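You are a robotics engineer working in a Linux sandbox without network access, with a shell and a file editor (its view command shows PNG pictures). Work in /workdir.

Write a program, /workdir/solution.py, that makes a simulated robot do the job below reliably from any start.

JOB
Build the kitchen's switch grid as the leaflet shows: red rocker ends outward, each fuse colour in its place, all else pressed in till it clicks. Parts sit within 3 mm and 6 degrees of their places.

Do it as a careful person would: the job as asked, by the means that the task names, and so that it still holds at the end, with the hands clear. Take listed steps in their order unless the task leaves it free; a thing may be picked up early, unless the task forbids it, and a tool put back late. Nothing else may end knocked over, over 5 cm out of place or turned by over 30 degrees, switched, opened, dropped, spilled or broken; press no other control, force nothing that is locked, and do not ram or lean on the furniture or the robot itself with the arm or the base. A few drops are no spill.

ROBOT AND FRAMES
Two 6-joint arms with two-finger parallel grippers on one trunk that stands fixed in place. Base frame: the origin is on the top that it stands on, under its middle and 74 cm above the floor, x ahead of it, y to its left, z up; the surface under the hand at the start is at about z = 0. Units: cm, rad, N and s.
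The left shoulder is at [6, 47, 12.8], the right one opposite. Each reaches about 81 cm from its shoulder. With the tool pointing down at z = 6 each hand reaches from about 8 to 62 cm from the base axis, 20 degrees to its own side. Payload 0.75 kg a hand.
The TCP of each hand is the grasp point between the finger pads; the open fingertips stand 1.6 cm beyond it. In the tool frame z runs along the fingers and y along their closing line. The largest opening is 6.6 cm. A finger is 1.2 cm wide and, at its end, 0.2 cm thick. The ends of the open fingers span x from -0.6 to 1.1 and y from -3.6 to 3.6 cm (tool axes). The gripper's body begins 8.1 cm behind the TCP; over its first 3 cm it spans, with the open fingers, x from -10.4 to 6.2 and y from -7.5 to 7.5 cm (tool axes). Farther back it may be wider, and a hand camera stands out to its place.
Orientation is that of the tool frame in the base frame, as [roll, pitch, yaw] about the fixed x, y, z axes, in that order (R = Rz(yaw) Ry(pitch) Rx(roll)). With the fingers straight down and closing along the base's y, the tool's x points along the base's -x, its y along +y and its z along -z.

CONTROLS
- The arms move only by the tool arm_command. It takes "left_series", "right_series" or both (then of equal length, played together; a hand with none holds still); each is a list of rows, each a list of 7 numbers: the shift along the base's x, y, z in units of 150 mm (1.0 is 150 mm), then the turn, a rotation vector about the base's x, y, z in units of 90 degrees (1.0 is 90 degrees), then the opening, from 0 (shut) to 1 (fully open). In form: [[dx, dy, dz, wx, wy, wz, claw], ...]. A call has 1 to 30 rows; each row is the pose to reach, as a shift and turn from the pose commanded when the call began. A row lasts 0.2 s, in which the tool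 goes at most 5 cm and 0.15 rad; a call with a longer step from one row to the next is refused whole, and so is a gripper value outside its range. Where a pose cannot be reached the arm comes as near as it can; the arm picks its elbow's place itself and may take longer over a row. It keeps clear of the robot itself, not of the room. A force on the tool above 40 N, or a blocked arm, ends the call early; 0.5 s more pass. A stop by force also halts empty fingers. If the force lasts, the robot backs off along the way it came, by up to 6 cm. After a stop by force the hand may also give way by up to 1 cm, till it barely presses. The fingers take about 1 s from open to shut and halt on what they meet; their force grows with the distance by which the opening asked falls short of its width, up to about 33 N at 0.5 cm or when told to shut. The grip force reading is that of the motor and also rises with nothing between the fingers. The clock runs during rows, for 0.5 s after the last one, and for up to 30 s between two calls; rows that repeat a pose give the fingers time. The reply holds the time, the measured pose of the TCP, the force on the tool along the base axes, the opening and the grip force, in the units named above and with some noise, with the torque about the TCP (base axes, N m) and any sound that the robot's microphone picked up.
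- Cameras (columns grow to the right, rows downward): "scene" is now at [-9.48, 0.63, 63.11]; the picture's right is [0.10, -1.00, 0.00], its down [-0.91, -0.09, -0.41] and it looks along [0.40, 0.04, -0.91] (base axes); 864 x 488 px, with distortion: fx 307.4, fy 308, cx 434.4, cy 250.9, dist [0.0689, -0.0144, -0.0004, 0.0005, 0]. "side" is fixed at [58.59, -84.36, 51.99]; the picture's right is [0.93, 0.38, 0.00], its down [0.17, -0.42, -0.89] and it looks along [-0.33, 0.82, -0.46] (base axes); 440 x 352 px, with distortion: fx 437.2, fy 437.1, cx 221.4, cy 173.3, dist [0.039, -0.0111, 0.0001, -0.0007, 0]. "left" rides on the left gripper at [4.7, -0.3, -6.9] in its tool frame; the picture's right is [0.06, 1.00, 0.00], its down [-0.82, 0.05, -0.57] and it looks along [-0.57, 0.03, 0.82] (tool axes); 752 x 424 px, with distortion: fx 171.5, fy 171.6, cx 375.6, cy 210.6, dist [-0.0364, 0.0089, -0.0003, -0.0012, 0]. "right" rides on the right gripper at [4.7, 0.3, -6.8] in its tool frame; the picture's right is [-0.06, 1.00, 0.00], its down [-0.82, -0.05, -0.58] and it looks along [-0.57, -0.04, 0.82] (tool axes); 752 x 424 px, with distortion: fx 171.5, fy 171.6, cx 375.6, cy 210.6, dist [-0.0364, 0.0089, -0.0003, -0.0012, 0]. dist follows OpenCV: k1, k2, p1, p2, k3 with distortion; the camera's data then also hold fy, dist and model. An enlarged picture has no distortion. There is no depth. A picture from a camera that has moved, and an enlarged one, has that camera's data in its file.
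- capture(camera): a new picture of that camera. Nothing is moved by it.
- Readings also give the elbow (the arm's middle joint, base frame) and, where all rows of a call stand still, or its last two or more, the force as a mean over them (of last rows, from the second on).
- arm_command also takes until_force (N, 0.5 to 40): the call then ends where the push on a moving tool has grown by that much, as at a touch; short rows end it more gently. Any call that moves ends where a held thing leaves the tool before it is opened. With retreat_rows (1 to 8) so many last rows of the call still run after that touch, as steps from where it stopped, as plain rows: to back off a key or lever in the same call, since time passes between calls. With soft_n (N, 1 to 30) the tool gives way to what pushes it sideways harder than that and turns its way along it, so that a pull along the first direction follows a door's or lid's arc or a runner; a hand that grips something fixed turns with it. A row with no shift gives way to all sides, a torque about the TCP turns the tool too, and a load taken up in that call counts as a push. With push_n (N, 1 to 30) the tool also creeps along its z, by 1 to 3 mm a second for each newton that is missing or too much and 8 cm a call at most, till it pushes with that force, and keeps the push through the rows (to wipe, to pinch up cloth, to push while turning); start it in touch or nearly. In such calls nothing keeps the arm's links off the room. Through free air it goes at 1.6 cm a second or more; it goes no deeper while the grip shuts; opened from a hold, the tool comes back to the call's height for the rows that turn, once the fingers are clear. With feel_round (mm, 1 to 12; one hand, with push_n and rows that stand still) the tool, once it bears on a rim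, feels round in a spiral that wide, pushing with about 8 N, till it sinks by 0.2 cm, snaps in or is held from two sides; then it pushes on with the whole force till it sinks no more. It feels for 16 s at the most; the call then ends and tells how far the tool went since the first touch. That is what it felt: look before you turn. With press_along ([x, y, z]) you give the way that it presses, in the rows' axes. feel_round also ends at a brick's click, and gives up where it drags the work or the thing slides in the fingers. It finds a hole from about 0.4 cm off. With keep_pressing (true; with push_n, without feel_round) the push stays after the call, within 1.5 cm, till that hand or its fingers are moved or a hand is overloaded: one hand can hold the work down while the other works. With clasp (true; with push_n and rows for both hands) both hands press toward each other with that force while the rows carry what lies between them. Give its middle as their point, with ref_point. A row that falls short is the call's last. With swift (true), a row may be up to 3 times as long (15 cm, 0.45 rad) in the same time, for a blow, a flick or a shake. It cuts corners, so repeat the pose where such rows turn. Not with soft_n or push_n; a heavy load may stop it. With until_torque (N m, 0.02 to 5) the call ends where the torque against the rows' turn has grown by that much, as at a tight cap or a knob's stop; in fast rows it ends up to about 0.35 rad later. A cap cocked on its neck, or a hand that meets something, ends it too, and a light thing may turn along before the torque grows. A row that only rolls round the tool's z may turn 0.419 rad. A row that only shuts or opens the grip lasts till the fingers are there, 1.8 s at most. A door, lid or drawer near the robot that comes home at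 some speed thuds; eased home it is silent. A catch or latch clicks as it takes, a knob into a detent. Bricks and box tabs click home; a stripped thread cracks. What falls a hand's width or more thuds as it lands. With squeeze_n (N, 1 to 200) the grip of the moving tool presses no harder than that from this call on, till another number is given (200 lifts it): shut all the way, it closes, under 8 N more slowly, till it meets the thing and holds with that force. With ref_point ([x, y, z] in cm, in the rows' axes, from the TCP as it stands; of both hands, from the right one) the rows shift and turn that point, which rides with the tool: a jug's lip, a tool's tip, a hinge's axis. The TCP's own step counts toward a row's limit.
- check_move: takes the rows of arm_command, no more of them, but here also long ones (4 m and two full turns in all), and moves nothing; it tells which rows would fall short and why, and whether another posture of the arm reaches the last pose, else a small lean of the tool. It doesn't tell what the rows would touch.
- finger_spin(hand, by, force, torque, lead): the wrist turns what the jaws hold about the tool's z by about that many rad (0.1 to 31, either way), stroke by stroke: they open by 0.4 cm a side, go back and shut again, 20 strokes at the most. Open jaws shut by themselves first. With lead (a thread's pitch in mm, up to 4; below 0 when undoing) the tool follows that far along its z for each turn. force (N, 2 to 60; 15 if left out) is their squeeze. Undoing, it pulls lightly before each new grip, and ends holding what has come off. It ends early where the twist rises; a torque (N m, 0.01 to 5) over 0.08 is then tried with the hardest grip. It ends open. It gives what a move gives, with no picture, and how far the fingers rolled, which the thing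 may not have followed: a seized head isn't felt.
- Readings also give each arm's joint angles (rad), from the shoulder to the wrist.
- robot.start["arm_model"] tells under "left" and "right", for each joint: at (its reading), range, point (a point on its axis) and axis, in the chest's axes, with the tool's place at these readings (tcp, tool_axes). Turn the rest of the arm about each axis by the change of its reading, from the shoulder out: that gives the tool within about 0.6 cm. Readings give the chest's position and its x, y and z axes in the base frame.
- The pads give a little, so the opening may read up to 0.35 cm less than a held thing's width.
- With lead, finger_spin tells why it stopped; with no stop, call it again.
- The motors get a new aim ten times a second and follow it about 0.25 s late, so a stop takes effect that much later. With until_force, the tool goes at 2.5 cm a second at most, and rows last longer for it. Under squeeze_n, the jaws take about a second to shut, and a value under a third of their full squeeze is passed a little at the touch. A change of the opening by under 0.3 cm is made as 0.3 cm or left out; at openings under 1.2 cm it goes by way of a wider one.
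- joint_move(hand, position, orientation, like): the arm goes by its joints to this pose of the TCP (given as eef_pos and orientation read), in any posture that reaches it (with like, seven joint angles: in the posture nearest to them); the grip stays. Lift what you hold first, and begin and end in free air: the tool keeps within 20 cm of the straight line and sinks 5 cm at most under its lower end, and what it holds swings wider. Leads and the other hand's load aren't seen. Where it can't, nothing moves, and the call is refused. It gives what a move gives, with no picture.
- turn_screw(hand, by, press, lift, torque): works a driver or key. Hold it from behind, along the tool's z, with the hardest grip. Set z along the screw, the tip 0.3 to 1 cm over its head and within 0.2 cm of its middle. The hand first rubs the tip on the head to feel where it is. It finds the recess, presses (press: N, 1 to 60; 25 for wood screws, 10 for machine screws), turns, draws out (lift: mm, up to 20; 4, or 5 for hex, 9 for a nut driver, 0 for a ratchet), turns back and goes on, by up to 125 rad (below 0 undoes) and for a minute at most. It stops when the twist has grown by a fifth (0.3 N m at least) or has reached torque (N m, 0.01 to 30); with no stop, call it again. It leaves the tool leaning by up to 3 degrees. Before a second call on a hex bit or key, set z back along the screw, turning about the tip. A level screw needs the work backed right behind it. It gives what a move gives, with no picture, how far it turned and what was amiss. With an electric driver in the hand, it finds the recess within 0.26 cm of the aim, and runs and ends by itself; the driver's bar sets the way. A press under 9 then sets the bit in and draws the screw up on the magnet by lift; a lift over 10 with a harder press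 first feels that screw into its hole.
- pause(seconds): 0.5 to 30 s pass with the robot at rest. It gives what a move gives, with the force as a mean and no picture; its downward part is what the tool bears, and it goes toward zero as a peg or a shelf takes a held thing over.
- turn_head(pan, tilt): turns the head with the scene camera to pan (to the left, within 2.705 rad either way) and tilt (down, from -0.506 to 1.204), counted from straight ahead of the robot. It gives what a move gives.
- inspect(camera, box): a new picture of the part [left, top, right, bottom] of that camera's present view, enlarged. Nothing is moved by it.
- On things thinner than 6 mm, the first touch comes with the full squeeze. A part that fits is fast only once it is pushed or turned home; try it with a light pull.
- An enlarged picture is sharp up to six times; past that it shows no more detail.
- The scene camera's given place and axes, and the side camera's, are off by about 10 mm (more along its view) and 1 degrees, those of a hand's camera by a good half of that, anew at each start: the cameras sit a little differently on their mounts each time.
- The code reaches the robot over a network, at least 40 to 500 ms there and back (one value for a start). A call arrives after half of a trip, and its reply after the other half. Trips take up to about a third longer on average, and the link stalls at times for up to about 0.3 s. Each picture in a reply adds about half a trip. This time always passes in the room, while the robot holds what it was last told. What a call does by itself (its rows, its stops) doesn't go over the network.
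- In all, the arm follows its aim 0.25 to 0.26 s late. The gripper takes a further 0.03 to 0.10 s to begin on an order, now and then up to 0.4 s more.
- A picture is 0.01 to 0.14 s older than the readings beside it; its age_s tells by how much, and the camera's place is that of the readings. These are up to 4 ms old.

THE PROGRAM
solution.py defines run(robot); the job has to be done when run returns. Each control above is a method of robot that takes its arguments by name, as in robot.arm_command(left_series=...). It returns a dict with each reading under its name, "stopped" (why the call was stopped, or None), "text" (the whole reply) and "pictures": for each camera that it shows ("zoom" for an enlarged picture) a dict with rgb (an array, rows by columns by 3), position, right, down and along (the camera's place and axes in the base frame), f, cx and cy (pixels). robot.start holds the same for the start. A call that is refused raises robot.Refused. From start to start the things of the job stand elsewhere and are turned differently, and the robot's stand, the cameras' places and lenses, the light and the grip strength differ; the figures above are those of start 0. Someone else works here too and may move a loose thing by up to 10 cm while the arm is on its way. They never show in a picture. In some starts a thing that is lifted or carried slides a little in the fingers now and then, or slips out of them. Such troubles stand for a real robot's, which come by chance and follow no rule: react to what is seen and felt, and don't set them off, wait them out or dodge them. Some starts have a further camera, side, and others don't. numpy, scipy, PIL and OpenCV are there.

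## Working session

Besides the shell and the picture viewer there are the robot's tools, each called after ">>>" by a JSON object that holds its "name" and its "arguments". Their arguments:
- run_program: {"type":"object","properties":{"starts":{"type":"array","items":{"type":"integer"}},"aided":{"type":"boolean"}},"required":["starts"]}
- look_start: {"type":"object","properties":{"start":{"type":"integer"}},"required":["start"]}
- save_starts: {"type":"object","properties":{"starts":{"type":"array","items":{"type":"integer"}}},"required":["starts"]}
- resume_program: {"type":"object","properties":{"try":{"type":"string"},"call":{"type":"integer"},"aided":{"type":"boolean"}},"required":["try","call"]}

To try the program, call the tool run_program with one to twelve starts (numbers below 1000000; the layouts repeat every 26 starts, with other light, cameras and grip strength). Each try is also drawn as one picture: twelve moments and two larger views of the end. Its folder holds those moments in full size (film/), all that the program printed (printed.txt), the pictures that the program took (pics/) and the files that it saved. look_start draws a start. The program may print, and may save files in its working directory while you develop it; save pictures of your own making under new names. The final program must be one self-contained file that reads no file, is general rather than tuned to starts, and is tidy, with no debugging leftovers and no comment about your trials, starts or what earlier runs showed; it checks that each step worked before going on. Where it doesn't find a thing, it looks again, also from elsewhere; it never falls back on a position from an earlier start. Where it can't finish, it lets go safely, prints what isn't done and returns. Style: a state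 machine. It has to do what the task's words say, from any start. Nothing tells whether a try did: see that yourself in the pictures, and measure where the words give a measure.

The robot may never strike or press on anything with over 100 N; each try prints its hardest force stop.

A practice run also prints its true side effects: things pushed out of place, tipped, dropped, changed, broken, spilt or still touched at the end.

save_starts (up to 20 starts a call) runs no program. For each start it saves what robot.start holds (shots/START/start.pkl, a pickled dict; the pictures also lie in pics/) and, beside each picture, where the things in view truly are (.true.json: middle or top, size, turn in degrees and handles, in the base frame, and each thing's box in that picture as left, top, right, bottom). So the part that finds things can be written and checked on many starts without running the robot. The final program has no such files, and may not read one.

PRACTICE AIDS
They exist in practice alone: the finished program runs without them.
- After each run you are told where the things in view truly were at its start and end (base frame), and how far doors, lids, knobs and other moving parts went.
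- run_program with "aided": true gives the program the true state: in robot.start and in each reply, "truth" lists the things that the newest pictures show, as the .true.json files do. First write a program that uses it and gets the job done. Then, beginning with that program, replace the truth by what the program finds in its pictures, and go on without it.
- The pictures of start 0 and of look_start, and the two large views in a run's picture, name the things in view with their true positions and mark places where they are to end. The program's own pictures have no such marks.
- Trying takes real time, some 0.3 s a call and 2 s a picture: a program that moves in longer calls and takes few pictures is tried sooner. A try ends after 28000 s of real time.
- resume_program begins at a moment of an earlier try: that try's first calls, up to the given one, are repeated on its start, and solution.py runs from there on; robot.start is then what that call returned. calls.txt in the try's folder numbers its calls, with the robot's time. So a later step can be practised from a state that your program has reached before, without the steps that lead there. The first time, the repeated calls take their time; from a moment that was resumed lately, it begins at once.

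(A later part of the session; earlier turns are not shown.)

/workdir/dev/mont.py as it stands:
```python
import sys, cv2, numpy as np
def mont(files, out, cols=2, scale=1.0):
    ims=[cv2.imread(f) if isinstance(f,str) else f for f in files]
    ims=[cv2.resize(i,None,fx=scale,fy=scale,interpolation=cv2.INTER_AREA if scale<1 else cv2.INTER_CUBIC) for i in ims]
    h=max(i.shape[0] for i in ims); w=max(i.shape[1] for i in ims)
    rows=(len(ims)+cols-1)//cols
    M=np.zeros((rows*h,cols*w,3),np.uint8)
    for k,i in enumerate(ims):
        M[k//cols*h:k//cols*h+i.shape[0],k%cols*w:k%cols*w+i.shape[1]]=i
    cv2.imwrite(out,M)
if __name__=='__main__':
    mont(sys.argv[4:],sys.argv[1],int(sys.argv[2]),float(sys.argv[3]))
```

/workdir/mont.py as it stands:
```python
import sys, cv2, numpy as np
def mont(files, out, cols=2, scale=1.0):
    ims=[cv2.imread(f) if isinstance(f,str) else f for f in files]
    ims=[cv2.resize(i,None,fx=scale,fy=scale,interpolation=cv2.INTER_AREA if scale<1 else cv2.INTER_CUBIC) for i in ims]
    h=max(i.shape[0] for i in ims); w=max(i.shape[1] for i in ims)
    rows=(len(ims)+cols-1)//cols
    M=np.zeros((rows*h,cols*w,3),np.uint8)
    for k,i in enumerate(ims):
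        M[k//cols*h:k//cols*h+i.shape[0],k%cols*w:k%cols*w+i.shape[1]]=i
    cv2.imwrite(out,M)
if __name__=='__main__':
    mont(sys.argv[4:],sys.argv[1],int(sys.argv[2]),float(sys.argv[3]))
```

```bash
cd /workdir; cat src/g_world.py
```

```text
# ---------------------------------------------------------------- what is known about the table

class Relief:
    """The height of everything over the table, on a fine grid."""

    STEP, CORNER, SIZE = 0.125, np.array([-20.0, -80.0]), (800, 1280)

    def __init__(self, placed, under=0):
        self.heights = np.zeros(self.SIZE, np.float32)
        solids = [apply(T, solid.corners) for shape, T in placed for solid in shape.solids]
        for corners in sorted(solids, key=lambda c: c[:, 2].max()):
            cells = ((corners[:, :2] - self.CORNER) / self.STEP * 16).astype(np.int32)[:, ::-1].copy()
            cv2.fillConvexPoly(self.heights, cv2.convexHull(cells), float(corners[:, 2].max()), shift=4)
        self.heights = np.maximum(self.heights, under)
        self.grown = {0: self.heights}

    def at(self, points, margin=0):
        """The greatest height within a margin of the points, or for a negative margin the least."""
        if margin not in self.grown:
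            width = 2 * int(round(abs(margin) / self.STEP)) + 1
            kernel = cv2.getStructuringElement(cv2.MORPH_ELLIPSE if width < 16 else cv2.MORPH_RECT, (width, width))
            self.grown[margin] = (cv2.dilate if margin > 0 else cv2.erode)(self.heights, kernel)
        cells = np.clip(((points[..., :2] - self.CORNER) / self.STEP + 0.5).astype(int), 0, np.array(self.SIZE) - 1)
        return self.grown[margin][cells[..., 0], cells[..., 1]]


def resting_grommet(view, point, others, relief):
    """A grommet's outline hardly shows its lean, so each way in which it could rest there is tried."""
    flat = relief.at(point, 1.6) == relief.at(point, -1.6)
    leans = np.radians((48, 62, 90) if flat else (20, 42, 62, 80, 100, 130, 160))
    stances = [np.eye(3), rot(EX * np.pi), *(rot(EZ * k * np.pi / 7) @ rot(EY * angle) for angle in leans for k in range(14))]
    sightings = []
    for k, R in enumerate(stances):
        T = rested(Thing('grommet', pose(point - R @ SHAPES['grommet'].middle, R)), view.T[:3, 3], relief)
        give = 0.003 if k < 2 else 0.04 if flat else 0.1
        sightings.append(Sighting(view, 'grommet', T, others, 0.5, (0.6, 0.6, 0.01 if flat else 0.08, give, give, 0.15)))
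    return max(sightings, key=lambda s: s.cover.gain + 0.03 * s.fit.support * s.fit.count + 0.15 * (lean(s.T) < 0.05))


def alike(thing, T):
    """Of the poses in which a thing looks the same, the one that is turned most like T."""
    if thing.kind == 'grommet' and 0.15 < lean(thing.T) < 3.0:
        T = pose(R=np.array([np.cross(side := unit(np.cross(EZ, thing.T[:3, 2])), thing.T[:3, 2]), side, thing.T[:3, 2]]).T)
    ways = {'switch': 1, 'grommet': 180}.get(thing.kind, 2)
    return max((thing.T @ turn(EZ, 2 * np.pi * k / ways) for k in range(ways)), key=lambda U: (U[:3, :3] * T[:3, :3]).sum())


class World:
    """The things on the table, in the frame of the levelled scene camera."""

    # Height, middle of the search, and the turns that look different from afar.
    LARGE = {'housing': (0, (30, 0), (0, 90)), 'switch board': (0, (32, 27), (-106, -73)),
             'fuse board': (0, (32, -25), (-106, -73)), 'frame': (2.9, (36, 27), (0, 90)), 'plate': (2.7, (36, -25), (0, 90))}
    TILES = list(itertools.product((17.0, 41.0), (-34.0, 0.0, 34.0)))

    def __init__(self, robot, arms):
        self.robot, self.whole = robot, robot.start['pictures']['scene']
        self.cast = colour_cast(self.whole['rgb'])
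        self.large, self.loose, self.steps = {}, [], leaflet()
        self.camera = self.barred = self.backdrop = None
        self.robot_parts = [(ARM_BASE, pose((*arm.chain.shoulder[:2], 0))) for arm in arms] + [(MAST, np.eye(4))]

    @property
    def housing(self):
        return self.large['housing']

    def seated(self):
        return [Thing(seat.kind, self.housing.T @ seat.poses[0]) for step in self.steps for seat in step if seat.filled]

    def landmarks(self):
        return [*self.large.values(), *self.seated()]

    def remove(self, thing):
        self.loose = [other for other in self.loose if other is not thing]
        self.large = {kind: other for kind, other in self.large.items() if other is not thing}

    def add(self, thing):
        if thing.kind in self.LARGE:
            self.large[thing.kind] = thing
        else:
            self.loose.append(thing)

    def shunned(self, part, arm, grip):
        return 0.0

    def relief(self, without=None):
        things = [thing for thing in [*self.landmarks(), *self.loose] if thing is not without]
        return Relief(things + self.robot_parts, self.backdrop)

    def scene_view(self, point=None, f=1150):
        direction = EZ if point is None else apply(inv(self.camera), point)
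        picture = enlarge(self.robot, 'scene', self.whole, direction, f)
        if self.camera is None:
            self.camera = camera_pose(picture)
        return View(picture, self.camera, self.cast)

    def find_large(self, view, kind, others=()):
        """The best fit of a large thing near its usual place, turned the way that its key or windows show."""
        height, middle, turns = self.LARGE[kind]
        shape, fits = SHAPES[kind], []
        for guess in find_level_thing(view, [(shape, np.eye(4))], height, np.radians(np.arange(*turns, 4)), np.array(middle), 17)[:2]:
            for quarter in range(1 if 'board' in kind else 4):
                T = guess @ turn(EZ, quarter * np.pi / 2)
                spread = (2, 2, 0.3 if self.large else 2, 0.02, 0.02, 0.1)
                fit = Fit(view, [(shape, T)], T, others, (12, 8, 5, 3, 2, 2), spread, 600)
                cover = Cover(view, Thing(kind, fit.T), others, 110)
                fits.append((fit.support + 0.3 * (cover.share(GOLD) + cover.share(HOLE)), fit))
        return max(fits, key=lambda entry: entry[0])[1]

    def level_camera(self, sightings):
        """Corrects the scene camera so that the large things, given as (thing, fit) pairs, lie level at their heights."""
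        pivot = pose((30, 0, 0))
        information, pull = np.diag([1e6, 1e6, 0.3, 3e3, 3e3, 1e6]), np.zeros(6)
        for thing, fit in sightings:
            flat = level(*fit.T[:2, 3], self.LARGE[thing.kind][0], heading(fit.T))
            weight = np.linalg.inv(np.linalg.inv(fit.information + np.eye(6) * 1e-3)[2:5, 2:5] + np.diag([0.04, 0.003, 0.003]) ** 2)
            H = np.block([[np.eye(3), np.cross(np.eye(3), fit.T[:3, 3] - pivot[:3, 3]).T], [np.zeros((3, 3)), np.eye(3)]])[2:5]
            information, pull = information + H.T @ weight @ H, pull + H.T @ weight @ offset(flat, fit.T)[2:5]
        correction = nudged(pivot, np.linalg.solve(information, pull)) @ inv(pivot)
        self.camera = correction @ self.camera
        for thing, fit in sightings:
            thing.T = correction @ fit.T

    def lay_flat(self, view, thing):
        T = level(*thing.T[:2, 3], self.LARGE[thing.kind][0], heading(thing.T))
        others = [other for other in self.landmarks() if other is not thing]
        fit = Fit(view, [(thing.shape, T)], T, others, (6, 4, 2, 2), (1, 1, 0.002, 1e-4, 1e-4, 0.1))
        thing.T = fit.T
        return fit.support

    def map_table(self):
        """Finds the boards, housing, frame and plate, and levels the scene camera by them."""
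        view = self.scene_view(f=640)
        self.large = {}
        for kind in self.LARGE:
            view.T = self.camera
            fit = self.find_large(view, kind, self.landmarks())
            if fit.support < 0.15:
                raise Trouble(f'the {kind} is not to be seen')
            self.large[kind] = Thing(kind, fit.T)
            if kind == 'housing':
                self.level_camera([(self.housing, fit)])
        groups = [('switch board', 'frame'), ('housing',), ('fuse board', 'plate')]
        views = [self.scene_view(self.large[group[0]].middle + (2, 0, 0), 1250) for group in groups]
        pairs = [(view, self.large[kind]) for view, group in zip(views, groups) for kind in group]
        for reaches in ((10, 6, 3, 2), (3, 2)):
            sightings = []
            for view, thing in pairs:
                view.T = self.camera
                others = [other for other in self.landmarks() if other is not thing]
                sightings.append((thing, Fit(view, [thing], thing.T, others, reaches, (1, 1, 1, 0.02, 0.02, 0.05))))
            self.level_camera(sightings)
        for view, thing in pairs:
            view.T = self.camera
            support = self.lay_flat(view, thing)
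            print(thing.kind, thing.T[:3, 3].round(2), np.degrees(heading(thing.T)).round(1), round(support, 2))  # dev

    def follow(self, kind):
        """Finds a large thing again, with all that is in it, near where it was."""
        thing = self.large[kind]
        body = [thing, *(self.seated() if kind == 'housing' else [])]
        own = [(part.shape, inv(thing.T) @ part.T) for part in body]
        others = [other for other in self.large.values() if other is not thing]
        view = self.scene_view(thing.middle, 1100)

        def fitted(T):
            return Fit(view, [(shape, T @ U) for shape, U in own], T, others, (12, 8, 5, 3, 2, 2), (2, 2, 0.002, 1e-4, 1e-4, 0.1), 700)

        fit = fitted(level(*thing.T[:2, 3], self.LARGE[kind][0], heading(thing.T)))
        if fit.support < 0.35:
            yaws = heading(thing.T) + np.radians(np.arange(-40, 41, 5))
            guesses = find_level_thing(view, own, self.LARGE[kind][0], yaws, thing.T[:2, 3], 13)
            fit = max([fit, *map(fitted, guesses[:3])], key=lambda f: f.support)
        print('  follow', kind, offset(fit.T, thing.T).round(2), round(fit.support, 2))  # dev
        if fit.support > 0.25:
            thing.T = fit.T
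        return fit.support > 0.25

    def map_surroundings(self):
        """Bars what is not table top, and takes what is barred behind the boards as rising steeply."""
        view = self.scene_view(f=400)
        cells = np.stack(np.meshgrid(*(np.arange(n // 4) for n in Relief.SIZE), [0], indexing='ij'), -1)[:, :, 0]
        points = cells * 4 * Relief.STEP + (*Relief.CORNER, 0)
        pixels = view.pixels(points)
        tones = view.tones(view.colours(pixels))
        table = (cv2.blur(np.maximum(likeness(tones, MAT), likeness(tones, WOOD)), (3, 3)) > 0.4) & view.shows(pixels)
        table |= cv2.remap(view.covered(self.landmarks()), pixels.astype(np.float32), None, cv2.INTER_NEAREST) > 0
        count, labels = cv2.connectedComponents(table.astype(np.uint8))
        table = labels == 1 + np.bincount(labels.ravel(), minlength=count)[1:].argmax()
        barred = cv2.morphologyEx((~table).astype(np.uint8), cv2.MORPH_OPEN, cv2.getStructuringElement(cv2.MORPH_ELLIPSE, (17, 17)))
        depth = cv2.distanceTransform(barred, cv2.DIST_L2, 3) * 4 * Relief.STEP
        behind = barred * (points[..., 0] > 40) * (points[..., 1] > -24) * np.clip(2 * depth, 9, 30)
        self.barred, self.backdrop = (np.kron(grid, np.ones((4, 4))).astype(np.float32) for grid in (barred, behind))

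    def parts_in(self, view, middle, half, families, others=()):
        """Sightings of small parts within a rectangle of the table, each set down on what is under it."""
        eye, others = view.T[:3, 3], [*self.landmarks(), *others]
        relief, barred = Relief(self.landmarks()), Relief(self.robot_parts, self.barred)

        def on_table(points):
            return barred.at(points + (points - eye) * points[..., 2:] / (eye[2] - points[..., 2:]), 0.5) == 0

        axes = [np.arange(m - h, m + h, 0.33) for m, h in zip(middle, half)]
        points = np.stack(np.meshgrid(*axes, [0.0]), -1).reshape(-1, 3)
        points[:, 2] = relief.at(points) + 1.3
        sightings = [s for s in find_parts(view, families, points[on_table(points)], others, relief) if on_table(s.middle)]
        grommets = [resting_grommet(view, s.middle, others, relief) for s in distinct([s for s in sightings if s.kind == 'grommet'])]
        sightings = distinct(grommets + [s for s in sightings if s.kind != 'grommet'])
        for sighting in sightings:
            sighting.T = rested(sighting, eye, relief)
            sighting.T = alike(sighting, sighting.T)
        return sightings

    def wanted(self, family):
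        return sum(family_of(seat.kind) == family and not seat.filled for step in self.steps for seat in step)

    def survey(self):
        """Finds anew the loose parts that are still wanted."""
        families, sightings = [family for family in FAMILIES if self.wanted(family)], []
        for middle in self.TILES:
            sightings += self.parts_in(self.scene_view((*middle, 1), 1350), middle, (13, 18), families)
        sightings = sorted(distinct(sightings), key=lambda s: 2 * s.cover.spill - s.quality - s.fit.support)
        self.loose = [s for family in families for s in [s for s in sightings if family_of(s.kind) == family][:self.wanted(family)]]
        for s in self.loose:  # dev
            print('  %-10s' % s.kind, s.middle.round(1), 'tilt %3d q%.2f sup%.2f' % (np.degrees(lean(s.T)), s.quality, s.fit.support))  # dev

    def examine(self, view, part, hand):
        """Corrects a part's pose, and its kind, from a close view; tells whether it is there."""
        others = [*hand, *(thing for thing in [*self.landmarks(), *self.loose] if thing is not part)]
        if part.kind in self.LARGE:
            fit = Fit(view, [part], part.T, others, (10, 6, 3, 2), (0.5, 0.5, 0.1, 0.01, 0.01, 0.05))
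            part.T = fit.T
            return fit.support > 0.2
        family = family_of(part.kind)
        sightings = [Sighting(view, part.kind, part.T, others)]
        if family == 'module':
            sightings = module_variants(view, sightings[0], others)
        points = part.middle + np.array(list(itertools.product(*[np.arange(-2, 2.1, 0.33)] * 2, [0])))
        known = max(sightings, key=lambda s: s.score)
        best = max([known, *find_parts(view, [family], points, others, 1, 6)], key=lambda s: s.score)
        best = known if known.score > 0.95 * best.score else best
        if family == 'grommet':
            best = resting_grommet(view, best.middle, others, Relief(self.landmarks()))
        print('    examine', best.kind, 'q%.2f sup%.2f tilt %d' % (best.quality, best.fit.support, np.degrees(lean(best.T))), best is known, (offset(best.T, part.T) * (10, 10, 10, 57, 57, 57)).round(1))  # dev
        dev_picture(view, [best], others, 'examine')  # dev
        if best.plausible:
            part.kind, part.T = best.kind, alike(best, part.T)
        return best.plausible

    def orient(self, arm, view):
        """Improves an arm's calibration from the landmarks in its camera's view."""
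        view.T = arm.calibration.tip(view.q) @ arm.mount
        doubt = arm.calibration.doubt(view.q, view.T[:3, 3]) + np.diag([0.05, 0.05, 0.05, 0.002, 0.002, 0.002]) ** 2
        blur = view.f * (np.trace(doubt[3:, 3:]) ** 0.5 + np.trace(doubt[:3, :3]) ** 0.5 / view.T[2, 3])
        reach, told = int(np.clip(blur, 6, 24)), view.T
        chance, best = np.random.default_rng(0), None
        for attempt in range(16 if blur > 24 else 3):
            view.T = nudged(told, chance.multivariate_normal(np.zeros(6), doubt) * (attempt > 0))
            others = [*self.loose, *((shape, view.T @ inv(arm.tip @ arm.mount) @ T) for shape, T in arm.in_view())]
            fit = Fit(view, self.landmarks(), view.T, others, (reach, reach * 2 // 3, reach // 3 + 2, 3, 2, 2), np.linalg.inv(9 * doubt), 500)
            if best is None or fit.support > best[0].support:
                best = fit, view.T @ inv(fit.T) @ view.T
            if fit.support > 0.4:
                break
        fit, seen = best
        good = fit.support > 0.25 and fit.count > 80
        print('    orient', arm.hand, 'blur %d tries %d sup %.2f n %d' % (blur, attempt, fit.support, fit.count), (offset(seen, told) * (10, 10, 10, 1e3, 1e3, 1e3)).round(1))  # dev
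        if good:
            arm.calibration.learn(view.q, arm.mount, seen, fit.information)
        view.T = arm.calibration.tip(view.q) @ arm.mount
        return good


def distinct(sightings):
    """The good sightings, without those that lie where a better one does."""
    kept = []
    for sighting in sorted(sightings, key=lambda s: -s.score):
        room = [(sighting.shape.radius + other.shape.radius) * 0.4
                - np.linalg.norm(np.cross(sighting.middle - other.middle, unit(other.middle - other.eye))) for other in kept]
        if sighting.plausible and max(room, default=-1) < 0:
            kept.append(sighting)
    return kept
```

```bash
cd /workdir; cat src/h_plan.py
```

```text
# ---------------------------------------------------------------- planning

DOWN = np.diag([-1.0, 1.0, -1.0])
HOVER = 2.8     # how far behind a grip the hand stops to look


class Grip:
    """The pose of the finger tips in a part's frame; seats tells whether the part can be put in like this."""

    def __init__(self, T, width, room, cost, seats, rough=False):
        self.T, self.width, self.opening = T, width, round(min(width + room, 6.6), 2)
        self.cost, self.seats, self.rough = cost, seats, rough


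def fan(middle, line, width, room, widest, cost=0.0, depths=()):
    """Grips about one closing line: the y axis turned by a rotation vector. Without depths the tips stay over the middle, and the grips can seat the part."""
    grips = []
    for slant, flip in itertools.product(np.radians(np.arange(-widest, widest + 1, 7)), (0, np.pi)):
        R = rot(line) @ rot(EY * slant) @ DOWN @ rot(EZ * flip)
        if not depths:
            grips.append(Grip(pose(middle + R[:, 2] * (0.3, 0.3, 0) + EZ * 0.5 * abs(np.sin(slant)), R),
                              width, room, cost + 2.5 * slant ** 2 + abs(slant), True))
        grips += [Grip(pose(middle + depth * R[:, 2], R), width, room, cost + 2 * (depths[0] - depth), False) for depth in depths]
    return grips


@functools.lru_cache(maxsize=None)
def grips_for(kind):
    along, across, upright = 0 * EZ, EZ * np.pi / 2, EX * np.pi / 2
    if kind in ('switch', 'holder'):
        bezel, height = (3.4, 3.8) if kind == 'switch' else (2.55, 3.58)
        return (fan((0, 0, 0.5), along, bezel, 1.3, 35) + fan((0, 0, 0.12), along, 4.6, 1.3, 140, 0, (0.75, 0.4))
                + fan((0, 0, 0.75), along, bezel, 1.2, 63, 0.6, (0.25,)) + fan((0, 0, 0.12), across, 2.5, 1.3, 140, 0.5, (0.75,))
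                + fan((0, 0, height / 2 - 2.4), upright, height, 1.3, 182, 0.5, (0.6, 0.2)))
    if kind in FUSES:
        return (fan((0, 0, 0.17), along, 2.0, 1.2, 35) + fan((0, 0, 0.17), across, 1.4, 1.1, 21, 0.4)
                + fan((0, 0, 0.45), along, 2.0, 1.2, 140, 0, (0.45, 0.3, 0.15)) + fan((0, 0, 0.45), across, 1.4, 1.2, 140, 0.3, (0.55, 0.3))
                + fan((0, 0, -0.9), upright, 3.6, 1.2, 182, 0.8, (0.35,)))
    if kind == 'grommet':
        lines = np.outer(np.arange(8) * np.pi / 8, EZ)
        return ([grip for line in lines for grip in fan((0, 0, 0.3), line, 2.6, 1.2, 14) + fan((0, 0, 0.45), line, 2.6, 1.2, 182, 0, (0.5, 0.25, 0.05))]
                + fan((0, 0, 0.15), upright, 1.5, 1.3, 182, 0.5, (0.5,)))
    if kind == 'frame':
        places = [((x, 0), along, 2.1) for x in COLUMNS]
        places += [((x, y), across, 3.3) for x in COLUMNS[1:3] for y in (-4.0, -2.2, 2.2, 4.0)]
        return [grip for place, line, width in places for grip in fan((*place, -0.72), line, width, 1.3, 28, 0.15 * np.hypot(*place))]
    places = [((x, 2.3), across, 3.36) for x in COLUMNS[1:3]] + [((x, 2.3), across, 2.08) for x in (-6.36, 6.36)]
    places += [((x, 6.13), along, 2.54) for x in COLUMNS]
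    return [grip for place, line, width in places for grip in fan((*place, -0.4), line, width, 1.2, 28, 0.15 * np.hypot(*place))]


def pinches(part):
    """Rough grips from about above, good only for taking a part out of a tight place."""
    corners, grips = apply(part.T, part.shape.corners), []
    lines = [np.arctan2(axis[1], axis[0]) for axis in part.T[:3, :3].T if abs(axis[2]) < 0.6]
    for line, askew, slant, roll, flip, depth in itertools.product(
            lines, (-0.25, 0, 0.25), (-0.6, -0.3, 0, 0.3, 0.6), (-0.25, 0, 0.25), (0, np.pi), (0.45, 0.1, -0.25)):
        R = rot(EZ * (line + askew - np.pi / 2)) @ rot(EY * slant) @ rot(EX * roll) @ DOWN @ rot(EZ * flip)
        span = (corners - part.middle) @ R[:, 1]
        T = pose(part.middle + R @ (0, (span.max() + span.min()) / 2, depth), R)
        cost = 3 * (abs(askew) + abs(roll) + 0.45 - depth) + abs(slant)
        grips.append(Grip(inv(part.T) @ T, round(np.ptp(span), 1), 0.8, cost, False, rough=True))
    return grips


@functools.lru_cache(maxsize=None)
def finger_points(opening):
    points = []
    for side, back in itertools.product((-1, 1), (0, 0.35, 0.7, 1.2, 1.8, 2.6, 3.8, 5.2, 6.6)):
        xs = np.linspace(-0.5 - 0.372 * back, 0.5 + 0.19 * back + 0.5 * (back > 6), 3)
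        points += [(x, side * (opening / 2 + y), -back) for x in xs for y in (0.107 * back, min(0.17 + 0.473 * back, 2.9))]
    return np.array(points)


# Points on the gripper's rail, its two cameras and the wrist, in the tip frame.
BODY = np.array([(x, y, -back) for x, backs, width in (
    (2.5, (9.2, 12.5), 7.7), (-2.5, (9.2, 12.5), 7.7), (4.9, (8.5,), 1), (6.0, (9.8,), 1), (-4.2, (9.8,), 2.4), (-7.3, (11.5,), 2.4),
    (-10.7, (10.6,), 2.4), (-11.6, (14.5,), 2.4), (4, (15, 18, 22), 3.5), (-4, (18, 22), 3.5))
    for back in backs for y in np.linspace(-width, width, 2 + int(width / 1.6))])
BARE = Relief([])


def headroom(relief, tips, points, margin):
    """For each tip pose: the least height of some points of the hand over what lies within a margin of them."""
    placed = points @ np.swapaxes(tips[..., :3, :3], -1, -2) + tips[..., None, :3, 3]
    return (placed[..., 2] - relief.at(placed, margin)).min(-1)


def awkwardness(arm, relief, tips, opening, lift, daring=0.0):
    """A cost for each tip pose: infinite where the hand cannot be there or that much higher."""
    cost = np.full(len(tips), np.inf)
    k = np.flatnonzero(arm.can_reach(tips) & arm.can_reach(raised(tips, lift)) & (tips[:, 2, 2] < -0.42))
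    k = k[headroom(relief, tips[k], BODY, 1.5 - daring) > 0.9 - daring]
    k = k[headroom(relief, tips[k], finger_points(opening), 0.125 - daring / 4) > 0.02 - daring / 4]
    good = tips[k]
    cost[k] = (0.8 * (headroom(relief, good, finger_points(opening), 0.5) < 0)
               + 0.6 * np.clip(2.5 - headroom(relief, good, BODY, 2.0), 0, 2)
               + 0.4 * ~arm.can_reach(raised(good, lift), 0.08) + 0.3 * ~arm.can_reach(raised(good, lift), 0.2)
               + 0.03 * arm.calibration.rough_angles(good)[:, 5] ** 2 + 0.5 * (1 + good[:, 2, 2]) + np.abs(good[:, 2, 1]))
    return cost


class Plan:
    """An arm takes a part with a grip, and brings it to a seat or else sets it down; goal is the part's pose there."""

    def __init__(self, cost, arm, part, grip, goal, seat=None):
        self.cost, self.arm, self.part, self.grip, self.goal, self.seat = cost, arm, part, grip, goal, seat


def cheapest(plans):
    return min(filter(None, plans), key=lambda plan: plan.cost, default=None)


class Planner:
    """Finds the easiest way to get a part into one of some seats, or nearer to that."""

    def __init__(self, world, arms, part, seats, daring=0.0):
        self.world, self.arms, self.part, self.daring = world, arms, part, daring
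        self.relief = world.relief(part)
        self.seatings = sorted((way for arm in arms for seat in seats for way in self.ways_into(arm, seat)), key=lambda plan: plan.cost)

    def costs(self, arm, grips, T, picking):
        """The cost of each grip on the part at this pose, as it is taken there or let go."""
        cost = np.zeros(len(grips))
        for opening in {grip.opening for grip in grips}:
            k = [k for k, grip in enumerate(grips) if grip.opening == opening]
            tips = T @ np.array([grips[j].T for j in k])
            cost[k] = awkwardness(arm, self.relief, tips, opening if picking else grips[k[0]].width + 0.5, 4.0, self.daring)
            if picking:
                cost[k] += np.where(headroom(self.relief, backed(tips, HOVER), BODY, 0.5) > 0.3, 0, np.inf)
                cost[k] += np.where(headroom(self.relief, backed(tips, HOVER / 2), finger_points(opening), 0) > 0, 0, np.inf)
        return cost

    def pickings(self, grips):
        """The cost of each pair of arm and grip that can take the part where it is."""
        return {(arm, grip): cost + self.world.shunned(self.part, arm, grip) for arm in self.arms
                for grip, cost in zip(grips, self.costs(arm, grips, self.part.T, True)) if cost < np.inf}

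    def ways_into(self, arm, seat):
        grips = [grip for grip in grips_for(self.part.kind) if grip.seats]
        short = seat.depth + 0.3 if seat.kind == 'plate' else 0.05
        return [Plan(cost + grip.cost, arm, self.part, grip, T, seat) for T in self.world.housing.T @ seat.poses
                for grip, cost in zip(grips, self.costs(arm, grips, raised(T, short), False)) if cost < np.inf]

    def direct(self, pickings):
        return cheapest(Plan(way.cost + pickings[way.arm, way.grip], way.arm, self.part, way.grip, way.goal, way.seat)
                        for way in self.seatings if (way.arm, way.grip) in pickings)

    def spots(self):
        """Level, roomy places on the table, with a cost for each."""
        points = np.array(list(itertools.product(np.arange(9, 46, 2.0), np.arange(-42, 43, 2.0), [0.0])))
        points[:, 2] = self.relief.at(points)
        room = 2.8 if family_of(self.part.kind) == 'module' else 2.0
        flat = (self.relief.at(points, room) - self.relief.at(points, -room) < 0.05) & (points[:, 2] < BOARD_TOP + 0.05)
        flat &= (self.relief.at(points, room + 1.0) < points[:, 2] + 1.3) & (Relief([], self.world.barred).at(points, 4) == 0)
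        points = points[flat]
        crowded = sum(self.relief.at(points, room + more) > points[:, 2] + 1.3 for more in (3, 6))
        return points, 0.4 * crowded + 0.01 * np.linalg.norm(points - self.part.middle, axis=1)

    def stance(self, R):
        """The part's pose on a level top at the origin."""
        return pose((0, 0, -(self.part.shape.corners @ R[2]).min()), R)

    def strain(self, R, grips):
        """A cost for each grip on the part in a stance: infinite where the hand would meet the table."""
        tips = self.stance(R) @ np.array([grip.T for grip in grips]).reshape(-1, 4, 4)
        fingers = [headroom(BARE, tip, finger_points(grip.opening), 0) for tip, grip in zip(tips, grips)]
        clear = (np.abs(tips[:, 2, 1]) < 0.4) & (headroom(BARE, tips, BODY, 0) > 0.95 - self.daring) & (np.array(fingers) > 0.05)
        return np.where(clear, 0.5 * (1 + tips[:, 2, 2]) + 2 * np.abs(tips[:, 2, 1]), np.inf)

    def setting_down(self, pickings, turns, penalty):
        """The easiest way to put the part elsewhere in one of some stances, such that the work can go on from there."""
        options = sorted(((grip.cost + grip.seats + cost + strain, k, arm, grip) for k, R in enumerate(turns)
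                          for ((arm, grip), cost), strain in zip(pickings.items(), self.strain(R, [grip for _, grip in pickings]))
                          if strain < np.inf), key=lambda option: option[0])
        places, best = functools.lru_cache(lambda k: self.places(turns[k])), None
        for cost, k, arm, grip in options[:24]:
            if best is None or penalty + cost + places(k)[1].min(initial=np.inf) < best.cost:
                goals, later = places(k)
                total = penalty + cost + later + awkwardness(arm, self.relief, goals @ grip.T, grip.opening, 5.0, self.daring)
                if total.min(initial=np.inf) < (np.inf if best is None else best.cost):
                    best = Plan(total.min(), arm, self.part, grip, goals[total.argmin()])
        return best

    def places(self, R):
        """Poses of the part in a stance on the table, and the cost of going on from each."""
        points, spot_cost = self.spots()
        goals = poses(points[:, None], spin(2, np.arange(18) * np.pi / 9)).reshape(-1, 4, 4) @ self.stance(R)
        later = [cost + awkwardness(arm, self.relief, goals @ grip.T, grip.opening, 5.0, self.daring) for cost, arm, grip in self.sequels(R)]
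        cost = np.repeat(spot_cost, 18) + np.min(later, 0, initial=np.inf)
        return goals[cost < np.inf], cost[cost < np.inf]

    def sequels(self, R):
        """A few ways to take the part from a stance and seat it or turn it further up, as (cost, arm, grip)."""
        if R[2, 2] > 0.99:
            costs = {(way.arm, way.grip): way.cost for way in self.seatings[::-1]}
            return sorted(((cost, *pair) for pair, cost in costs.items()), key=lambda way: way[0])[:6]
        grips = grips_for(self.part.kind)
        costs = self.strain(R, grips) + np.min([self.strain(S, grips) for S in self.righted(R)[:2]], 0) + [grip.cost for grip in grips]
        return [(costs[k], arm, grips[k]) for k in np.argsort(costs)[:2] for arm in self.arms]

    def righted(self, R):
        """The stances that come next on the way to standing upright."""
        spins = (0, 8, *range(1, 8), *range(9, 16)) if self.part.kind == 'grommet' else (0, 8)
        return [np.eye(3)] if R[2, 2] > -0.15 else [rot(EY * np.pi / 2) @ rot(EZ * k * np.pi / 8) for k in spins]

    def detour(self, pickings):
        """Stands the part up, or else lays it on its side, or else only takes it out into the open."""
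        T = self.part.T
        return (self.setting_down(pickings, [np.eye(3)], 2) or self.setting_down(pickings, self.righted(T), 5)
                or self.setting_down(pickings, [toppled(self.part.kind, T)], 7))

    def best(self, holding=None):
        """holding is the plan by which the part has been taken already, if it has."""
        pickings = {(holding.arm, holding.grip): 0.0} if holding else self.pickings(grips_for(self.part.kind))
        plan = self.direct(pickings)
        if self.part.kind in World.LARGE or (plan and plan.cost < 3):
            return plan
        return (cheapest([plan, self.detour(pickings)])
                or self.setting_down(self.pickings(pinches(self.part)), [toppled(self.part.kind, self.part.T)], 8))


def way_to(arm, relief, goal):
    """Tip poses that lead from where the arm is to the goal, high enough over everything."""
    start, points = arm.tip, np.vstack([finger_points(round(arm.width, 1))[::4], BODY])
    if arm.held:
        points = np.vstack([points, apply(arm.held.T, arm.held.shape.corners)])
    q = arm.calibration.rough_angles(np.array([start, goal]))
    shares = np.linspace(0, 1, 25)[:, None]
    turned = np.array([arm.calibration.tip(angles)[:3, :3] for angles in q[0] + shares * (q[1] - q[0])])
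    line = poses((start[:3, 3] + shares * (goal[:3, 3] - start[:3, 3])) * (1, 1, 0), turned)
    height = 1.8 - headroom(relief, line, points, 2.0).min()
    corners = [raised(T, height - T[2, 3]) for T in (start, goal) if T[2, 3] < height]
    for T in corners:
        for _ in range(12):
            if not arm.can_reach(T):
                T[:2, 3] += unit(arm.chain.shoulder[:2] - T[:2, 3])
    return [*corners, goal]
```

```bash
cd /workdir; cat src/i_job.py; cat dev/lib.py dev/exp1.py
```

```text
# ---------------------------------------------------------------- the job

def pointing_down(x, y, z, yaw=0.0, slant=0.0):
    return pose((x, y, z), rot(EZ * yaw) @ rot(EY * slant) @ DOWN)


class Job:
    """A state machine: each state is a method that does one step, checks it and returns the next state."""

    def __init__(self, robot):
        self.robot = robot
        self.arms = [Arm(robot, hand) for hand in ('left', 'right')]
        self.world = World(robot, self.arms)
        self.plan = None

    # ------------------------------------------------------------ helpers

    @property
    def arm(self):
        return self.plan.arm

    def open_seats(self):
        """The empty seats of the first step that is not finished."""
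        steps = ([seat for seat in step if not seat.filled] for step in self.world.steps)
        return next(filter(None, steps), [])

    def travel(self, arm, goal, opening=None):
        for other in self.arms:
            if other is not arm:
                self.park(other)
        way = way_to(arm, self.world.relief(), goal)
        if opening is not None:
            arm.claw = min(opening / arm.FULL_OPENING, 1.0)
        arm.move(*way, pace=arm.FAST)

    def park(self, arm):
        rest = pointing_down(24, 45 * arm.side, 24)
        if gap(arm.tip, rest)[0] > 4:
            arm.move(*(way_to(arm, self.world.relief(), rest) if self.world.large else [rest]), pace=arm.FAST)

    def look(self, arm, point, zoom=1.8):
        view = arm.look(apply(inv(arm.tip), point), zoom)
        self.world.orient(arm, view)
        return view

    def check_hold(self, view):
        """Measures how the part sits in the fingers."""
        arm, held = self.arm, self.arm.held
        if arm.width < self.plan.grip.width - 1.0:
            arm.held = None
            raise Trouble(f'the {held.kind} has slipped out')
        others = [arm.in_view()[0], *self.world.landmarks(), *self.world.loose]
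        T, eye = arm.tip @ held.T, view.T[:3, 3]
        reach = int(np.clip(0.5 * view.f / np.linalg.norm(T[:3, 3] - eye), 6, 20))
        fit = Fit(view, [(held.shape, T)], T, others, (reach, reach // 2, 4, 2, 2), (0.3, 0.3, 0.3, 0.1, 0.1, 0.1))
        print('    hold sup %.2f n %d' % (fit.support, fit.count), (offset(inv(arm.tip) @ fit.T, held.T) * (10, 10, 10, 57, 57, 57)).round(1))  # dev
        dev_picture(view, [(held.shape, fit.T), *self.world.landmarks()], others[:1], 'hold')  # dev
        if fit.support > 0.2:
            held.T = inv(arm.tip) @ fit.T
        return fit.support > 0.2

    def sight_housing(self, view):
        """The housing's pose as this view shows it."""
        world = self.world
        others = [*self.arm.in_view(), *world.loose]
        fit = Fit(view, [world.housing, *world.seated()], world.housing.T, others, (8, 5, 3, 2), (0.3, 0.3, 0.05, 0.004, 0.004, 0.02))
        print('    housing sup %.2f n %d' % (fit.support, fit.count), (offset(fit.T, world.housing.T) * (10, 10, 10, 57, 57, 57)).round(1))  # dev
        if fit.support < 0.22:
            raise Trouble('the housing is not where it was')
        return fit.T

    # ------------------------------------------------------------ states

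    def begin(self):
        for arm in self.arms:
            self.park(arm)
        self.robot.turn_head(pan=0, tilt=1.0)
        self.world.map_table()
        self.world.map_surroundings()
        self.world.survey()
        return self.calibrate

    def calibrate(self):
        for arm in self.arms[::-1]:
            views = []
            for x, y, yaw, slant in ((26, 27, -0.3, 0), (24, 20, -1.8, 0.35), (24, 22, 0.7, -0.45), (21, 14, -0.6, 0)):
                self.travel(arm, pointing_down(x, y * arm.side, 15, yaw * arm.side, slant))
                views.append(arm.look((0, 0, 4), 1.5))
            arm.find_fingers(views)
            for view in views:
                arm.calibration.travelled(1.5)
                self.world.orient(arm, view)
        return self.choose

    def choose(self):
        seats = self.open_seats()
        if not seats:
            return self.finish
        parts = [part for part in [*self.world.loose, *self.world.large.values()] if any(part.kind == seat.kind for seat in seats)]
        for daring in (0.0, 0.5, 1.0):
            plans = [Planner(self.world, self.arms, part, daring).best([s for s in seats if s.kind == part.kind]) for part in parts]
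            self.plan = min(filter(None, plans), key=lambda plan: plan.cost, default=None)
            if self.plan:
                return self.approach
        raise Trouble(f'no {seats[0].kind} can be taken')

    def approach(self):
        """Hovers over the part and takes a close look at it."""
        plan, arm, part = self.plan, self.arm, self.plan.part
        dev_plan(plan)  # dev
        self.travel(arm, backed(part.T @ plan.grip.T, HOVER), plan.grip.opening)
        view = self.look(arm, part.middle)
        before = part.T
        if not self.world.examine(view, part, arm.in_view()):
            raise Trouble(f'the {part.kind} is not where it was')
        distance, angle = gap(part.T, before)
        return self.grasp if distance < 0.7 and angle < 0.2 and plan.grip in grips_for(part.kind) else self.choose

    def grasp(self):
        plan, arm, part = self.plan, self.arm, self.plan.part
        goal = part.T @ plan.grip.T
        arm.move(backed(goal, HOVER - 0.8))
        arm.settle(goal, 0.2)
        arm.move(0.0, hold=1)
        print('    width %.2f of %.2f' % (arm.width, plan.grip.width), (offset(arm.tip, goal) * (10, 10, 10, 57, 57, 57)).round(1))  # dev
        if not -0.6 < arm.width - plan.grip.width < 0.3:
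            arm.move(plan.grip.opening, backed(arm.tip, HOVER), touching=True)
            return self.approach
        self.world.remove(part)
        arm.held = Thing(part.kind, inv(plan.grip.T))
        arm.held.T = shifted(arm.held.T, offset(inv(arm.tip) @ part.T, arm.held.T)[:3] * (1, 0, 1))
        return self.line_up if plan.seat else self.set_down

    def set_down(self):
        plan, arm = self.plan, self.arm
        self.travel(arm, raised(plan.goal, 2.5) @ inv(arm.held.T))
        self.check_hold(self.look(arm, arm.tip[:3, 3], 1.6))
        goal = plan.goal @ inv(arm.held.T)
        arm.settle(raised(goal, 0.5), 0.3, tries=1)
        arm.move(goal, force=-1.5 * EZ, pace=arm.SLOW)
        print('    down', (offset(arm.tip, goal) * (10, 10, 10, 57, 57, 57)).round(1), arm.force)  # dev
        part, arm.held = Thing(arm.held.kind, arm.tip @ arm.held.T), None
        part.T = pose((*part.T[:2, 3], plan.goal[2, 3]), plan.goal[:3, :3])
        arm.move(min(plan.grip.opening + 0.3, 6.6), touching=True)
        arm.move(raised(backed(arm.tip, 2.0), 1.5))
        self.world.add(part)
        return self.choose

    def line_up(self):
        """Brings the part to just over its seat, by sight."""
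        plan, arm, seat = self.plan, self.arm, self.plan.seat
        large = seat.kind in World.LARGE
        hover = raised(plan.goal, seat.depth + (1.0 if seat.kind == 'grommet' else 1.7)) @ inv(arm.held.T)
        if large:
            aside = unit(hover[:3, 1] * (1, 1, 0))
            self.travel(arm, shifted(hover, 11 * aside * np.sign(aside @ (arm.chain.shoulder - hover[:3, 3])) + 0.5 * EZ))
            view = self.look(arm, arm.tip[:3, 3], 1.0)
            plan.goal = seat.nearest(self.sight_housing(view), plan.goal)
            arm.move(raised(plan.goal, seat.depth + 1.7) @ inv(arm.held.T))
        else:
            self.travel(arm, hover)
        for _ in range(4):
            view = self.look(arm, raised(plan.goal, seat.depth)[:3, 3], 1.3 if large or seat.kind == 'grommet' else 1.8)
            self.check_hold(view)
            if not large:
                plan.goal = seat.nearest(self.sight_housing(view), plan.goal)
            over = raised(plan.goal, seat.depth + 0.35)
            print('    over', (offset(arm.tip @ arm.held.T, over) * (10, 10, 10, 57, 57, 57)).round(1))  # dev
            distance, angle = gap(arm.tip @ arm.held.T, over)
            if distance < 0.25 and angle < 0.025:
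                break
            arm.settle(over @ inv(arm.held.T), 0.17)
            if gap(arm.tip @ arm.held.T, over)[0] < 0.2 and distance < 2.0 and not large:
                break
        return self.insert

    def insert(self):
        plan, arm, seat = self.plan, self.arm, self.plan.seat
        goal = plan.goal @ inv(arm.held.T)
        arm.clicked = False
        arm.move(raised(goal, seat.depth - 0.5), pace=arm.SLOW, force=-1.0 * EZ)
        print('    enter', (offset(arm.tip, goal) * (10, 10, 10, 57, 57, 57)).round(1), arm.force)  # dev
        for k in range(4):
            if arm.tip[2, 3] - goal[2, 3] < seat.depth - (0.2 if seat.kind == 'plate' else 0.3):
                break
            sway = 0.25 + 0.15 * k
            ring = [shifted(goal, (sway * np.cos(a), sway * np.sin(a), seat.depth - 0.5)) for a in np.arange(8) * np.pi / 4]
            arm.move(*ring, raised(goal, seat.depth - 0.5), force=-2.0 * EZ)
            print('    wiggle', (offset(arm.tip, goal) * (10, 10, 10, 57, 57, 57)).round(1), arm.force)  # dev
        else:
            if seat.kind != 'plate':
                raise Trouble(f'the {seat.kind} does not go in')
        if seat.kind != 'plate':
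            self.push(goal)
        arm.held = None
        arm.move(arm.width + 0.7, touching=True)
        arm.move(raised(arm.tip, 3.0))
        seat.filled = True
        return self.check_seat if arm.clicked else self.press

    def push(self, goal):
        """Pushes straight down at a pose, harder and harder, till something clicks."""
        arm = self.arm
        for push in (3, 8, 13, 18, 23, 28):
            arm.move(goal, force=-push * EZ, pace=arm.SLOW)
            print('    push', push, (offset(arm.tip, goal) * (10, 10, 10, 57, 57, 57)).round(1), arm.force, arm.width)  # dev
            if arm.clicked or arm.force[2] > 32:
                break
        arm.move(arm.tip, force=0 * EZ)

    def press(self):
        """Presses the part home with the shut fingers."""
        plan, arm = self.plan, self.arm
        point = {'switch': (0, -1.42, BEZEL_TOP), 'holder': (0, 1.08, BEZEL_TOP)}.get(plan.seat.kind, (0, 0, plan.part.shape.high[2]))
        goal = pose(apply(plan.goal, point), arm.tip[:3, :3])
        goal = raised(goal, 0.5 * abs(goal[2, 0]))
        arm.move(0.0)
        arm.settle(raised(goal, 1.2), 0.2)
        dev_picture(self.look(arm, plan.goal[:3, 3]), self.world.landmarks(), arm.in_view(), 'press')  # dev
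        self.push(goal)
        arm.move(raised(arm.tip, 2.5), 4.0)
        return self.check_seat

    def check_seat(self):
        view = self.look(self.arm, self.plan.goal[:3, 3])
        dev_picture(view, self.world.landmarks(), self.arm.in_view(), 'seated')  # dev
        return self.choose

    def recover(self):
        """Takes the hands out of the way and looks at everything again."""
        for arm in self.arms:
            if arm.held and arm.width < self.plan.grip.width - 1.0:
                arm.held = None
            if arm.tip[2, 3] < 12:
                arm.move(raised(arm.tip, 3.5), touching=True)
            self.park(arm)
        for kind in list(self.world.large):
            if 'board' not in kind and not self.world.follow(kind):
                raise Trouble(f'the {kind} is not to be seen')
        self.world.survey()
        return self.replan if any(arm.held for arm in self.arms) else self.choose

    def replan(self):
        """Finds a new way for the part that is in the hand."""
        part = self.plan.part
        seats = [seat for seat in self.open_seats() if seat.kind == part.kind]
        for daring in (0.0, 0.5, 1.0):
            plan = Planner(self.world, self.arms, part, daring, self.plan).best(seats)
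            if plan:
                self.plan = plan
                return self.line_up if plan.seat else self.set_down
        self.plan.goal = part.T
        return self.set_down

    def finish(self):
        for arm in self.arms:
            self.park(arm)
        print('done')
"""loads src/*.py into one namespace for experiments"""
import glob,sys,os,json,pickle,time
sys.path.insert(0,'/workdir/dev')
for _f in sorted(glob.glob('/workdir/src/*.py')):
    exec(compile(open(_f).read(),_f,'exec'),globals())
from mont import mont
def campose(p): return pose(p['position'],Rotation.from_matrix(np.array([p['right'],p['down'],p['along']]).T).as_matrix())
def toolpose(s,h): return pose(s[h+'_eef_pos'],Rotation.from_euler('xyz',s[h+'_orientation']).as_matrix())
def views(run,tags=None):
    d=pickle.load(open(f'/workdir/runs/{run}/log.pkl','rb')); out=[]
    cast={c:colour_cast(p['rgb']) for c,p in d['start']['pictures'].items()}
    for i,l in enumerate(d['log']):
        if l['name']=='inspect' and (tags is None or l['tag'] in tags):
            p=l['reply']['pictures']['zoom']; c=l['args']['camera']; v=View(p,campose(p),cast[c]); v.cam=c; v.tag=l['tag']; v.state=l['state']; v.n=i; v.read=v.T.copy(); out.append(v)
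    return d['start'],out
def truth(n):
    out={}
    for f in glob.glob(f'/workdir/shots/{n}/pics/*.true.json'):
        for t in json.load(open(f))['things']: out[(t['name'],*t['centre'])]=t
    return list(out.values())
def draw(v,placed,others=(),scale=1,crop=None,im=None,col=(255,0,255)):
    if im is None: im=cv2.resize(v.rgb[:,:,::-1],None,fx=scale,fy=scale,interpolation=cv2.INTER_CUBIC)
    if not placed: return im
    uv=(v.pixels(Outline(v,placed,others,5000).points)+0.5)*scale-0.5
    for u in uv: cv2.circle(im,tuple((u*16).astype(int).tolist()),10,col,-1,cv2.LINE_AA,4)
    if crop and len(uv): im=cv2.getRectSubPix(im,crop,tuple(((uv.min(0)+uv.max(0))/2).tolist()))
    return im
def bundle(build,par,vs,free,reaches=(5,3,3,2),prior=0.3):
    """vs: list of [view,T,extra]; build(par,extra)->Shape.  Views sharing the same list object for T share the pose."""
    par=dict(par); p0=dict(par); nf=len(free)
    keys=[]; [keys.append(id(x[1])) for x in vs if id(x[1]) not in keys]
    for reach in reaches:
        M=[]
        for v,Tb,ex in vs:
            T=Tb[0]; S=build(par,ex); o=Outline(v,[(S,T)],(),3000); found,across,worth=o.search(v,np.eye(4),reach); P=apply(inv(T),o.points)
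            raw=lambda Sh: np.array([[s.corners[a],s.corners[b]] for s in Sh.solids for a,b,_,_ in s.edges])
            E=raw(S); L=E[:,1]-E[:,0]; t=(((P[:,None]-E[None,:,0])*L).sum(2)/(L*L).sum(1).clip(1e-9)).clip(0,1)
            e=np.linalg.norm(E[None,:,0]+t[...,None]*L-P[:,None],axis=2).argmin(1); t=t[np.arange(len(P)),e][:,None]; D=[]
            for k in free:
                q=dict(par); q[k]+=1e-3; dE=(raw(build(q,ex))-E)/1e-3; D.append(dE[e,0]*(1-t)+dE[e,1]*t)
            planes=across@v.T[:3,:2].T-((found-v.centre)/v.f*across).sum(1)[:,None]*v.T[:3,2]
            M.append((P,np.array(D).reshape(nf,len(P),3),planes,worth))
        x=np.zeros(nf)
        for it in range(4):
            H=np.eye(nf+6*len(keys))*1e-3; b=np.zeros(len(H)); R=[]; done=set()
            for (v,Tb,ex),(P,D,planes,worth) in zip(vs,M):
                T=Tb[0]; j=keys.index(id(Tb)); W=apply(T,P+np.tensordot(x,D,1)); eye=v.T[:3,3]
                G=planes*(v.f/((W-eye)@v.T[:3,2]))[:,None]; r=-(G*(W-eye)).sum(1)
                J=np.c_[((D@T[:3,:3].T)*G).sum(2).T,G,np.cross(W-T[:3,3],G)]
                w=worth/(1+(r/max(0.6,reach/(1.2+it)))**2)**2
                ix=np.r_[:nf,nf+6*j:nf+6*j+6]; H[np.ix_(ix,ix)]+=J.T@(J*w[:,None]); b[ix]+=J.T@(w*r); R.append(float((worth*np.exp(-r*r/2)).mean()))
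                if len(Tb)>1 and j not in done:
                    done.add(j); s=slice(nf+6*j,nf+6*j+6); I=np.diag(1/np.square(Tb[2])); H[s,s]+=I; b[s]+=I@offset(Tb[1],T)
            H[:nf,:nf]+=np.eye(nf)/prior**2; b[:nf]+=(np.array([p0[k]-par[k] for k in free])-x)/prior**2
            d=np.linalg.solve(H,b); x+=d[:nf]; done=set()
            for v,Tb,ex in vs:
                j=keys.index(id(Tb))
                if j not in done: Tb[0]=nudged(Tb[0],d[nf+6*j:nf+6*j+6]); done.add(j)
        for k,dx in zip(free,x): par[k]+=dx
    sd=np.sqrt(np.diag(np.linalg.inv(H)))[:nf]
    print(' '.join(f'{k}={par[k]:.3f}({s:.3f})' for k,s in zip(free,sd)),'| sup',np.round(R,2)[:24])
    return par
np.set_printoptions(precision=3,suppress=True,linewidth=200)
class Logged:
    """wraps the robot and keeps calls and replies (without the pixels)"""
    def __init__(s,robot): s._r=robot; s.start=robot.start; s.Refused=robot.Refused; s.log=[]; s.t=robot.start.get('time_s',0)
    def __getattr__(s,name):
        def call(**k):
            r=getattr(s._r,name)(**k); q=dict(r); s.t=r.get('time_s',s.t)
            if r.get('pictures'): q['pictures']={c:{**p,'rgb':cv2.imencode('.png',p['rgb'],[cv2.IMWRITE_PNG_COMPRESSION,1])[1]} for c,p in r['pictures'].items()}
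            s.log.append(dict(name=name,args=k,reply=q)); return r
        return call
    def save(s): pickle.dump(dict(start=s.start,log=s.log),open('log.pkl','wb'))
class End(BaseException): pass
class Replay:
    class Refused(Exception): pass
    def __init__(s,run):
        d=pickle.load(open(f'/workdir/runs/{run}/log.pkl','rb')); s.start=d['start']; s.log=d['log']; s.i=0; s.t=0
    def __getattr__(s,name):
        def call(**k):
            if s.i>=len(s.log): raise End('log ends')
            l=s.log[s.i]
            if l['name']!=name: raise End(f'call {s.i}: {name} but log has {l["name"]}')
            s.i+=1; r=dict(l['reply']); s.t=r.get('time_s',s.t)
            if r.get('pictures'): r['pictures']={c:{**p,'rgb':cv2.imdecode(p['rgb'],1)} for c,p in r['pictures'].items()}
            return r
        return call
DEV=dict(n=0,robot=None,pics=True)
def dev_picture(view,placed,others,tag):
    if DEV['pics']:
        DEV['n']+=1; cv2.imwrite('d%03d_%s.jpg'%(getattr(DEV['robot'],'count',DEV['n']),tag),draw(view,placed,others))
def dev_plan(p):
    tip=p.part.T@p.grip.T; end=p.goal@p.grip.T; a=lambda T:np.degrees(np.arccos(-T[2,2]))*np.sign(-T[2,0]+1e-9)
    print('  PLAN',p.arm.hand,p.part.kind,p.part.middle.round(1),'tilt %d'%np.degrees(lean(p.part.T)),'w%.1f slant %d -> %d'%(p.grip.width,a(tip),a(end)),'seat' if p.seat else 'spot',p.goal[:3,3].round(1),'cost %.1f'%p.cost)
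Logged.count=property(lambda s:len(s.log)+s.__dict__.get('base',0))
def checkpoint(job,state,robot):
    hs=[job,job.world,*job.arms]
    for h in hs: h.robot=None
    pickle.dump((job,state.__name__),open('ck%03d.pkl'%robot.count,'wb'))
    for h in hs: h.robot=robot
def restore(path,robot):
    job,name=pickle.load(open(path,'rb'))
    for h in [job,job.world,*job.arms]: h.robot=robot
    if job.plan and hasattr(job.plan.grip,'T'):
        same=[g for g in grips_for(job.plan.part.kind) if np.allclose(g.T,job.plan.grip.T)]
        if same: job.plan.grip=same[0]
    return job,getattr(job,name)
NAME={'switch module':'switch','fuse holder':'holder','cable grommet':'grommet','fuse carrier':'fuse'}
class Pics:
    def __init__(s,pics): s.pics=list(pics)
    def inspect(s,**k): return {'pictures':{'zoom':s.pics.pop(0)}}
def cached(n):
    d=pickle.load(open(f'/workdir/dev/cache/{n:02d}.pkl','rb')); w=d['job'].world; w.barred=w.barred.astype(np.float32); w.backdrop=w.backdrop.astype(np.float32)
    w.robot=Pics(d['pics']); tr=d['truth']; sh=w.housing.middle-[t['centre'] for t in tr if 'housing' in t['name']][0]; sh[2]=0
    order=iter(['brown','red','brown','black']); out=[]
    for t in tr:
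        if t['name'] in NAME:
            k=NAME[t['name']]; out.append(dict(t,kind=k if k!='fuse' else next(order)+' fuse',c=t['centre']+sh))
    return d['job'],[View(p,w.camera,w.cast) for p in d['pics']],out
import sys; sys.path.insert(0,'/workdir/dev')
from lib import *
def run(robot):
    robot=DEV['robot']=Logged(robot); cv2.setNumThreads(1)
    try:
        job=Job(robot); state=job.begin; n=0; S=job.world.steps; bad=0
        job.world.steps=[S[0][:1],S[1],S[2][1:3],S[3][1:2],S[4][1:2],S[5]]
        while state and n<70 and robot.t<330 and bad<3:
            print(f'[{robot.count} {robot.t:.0f}s] {state.__name__}'); n+=1
            if state.__name__ in ('choose','line_up'): checkpoint(job,state,robot)
            try: state=state()
            except Trouble as e: print('TROUBLE',e); bad+=1; state=job.recover
    finally: robot.save(); print(' \n'*900)
```

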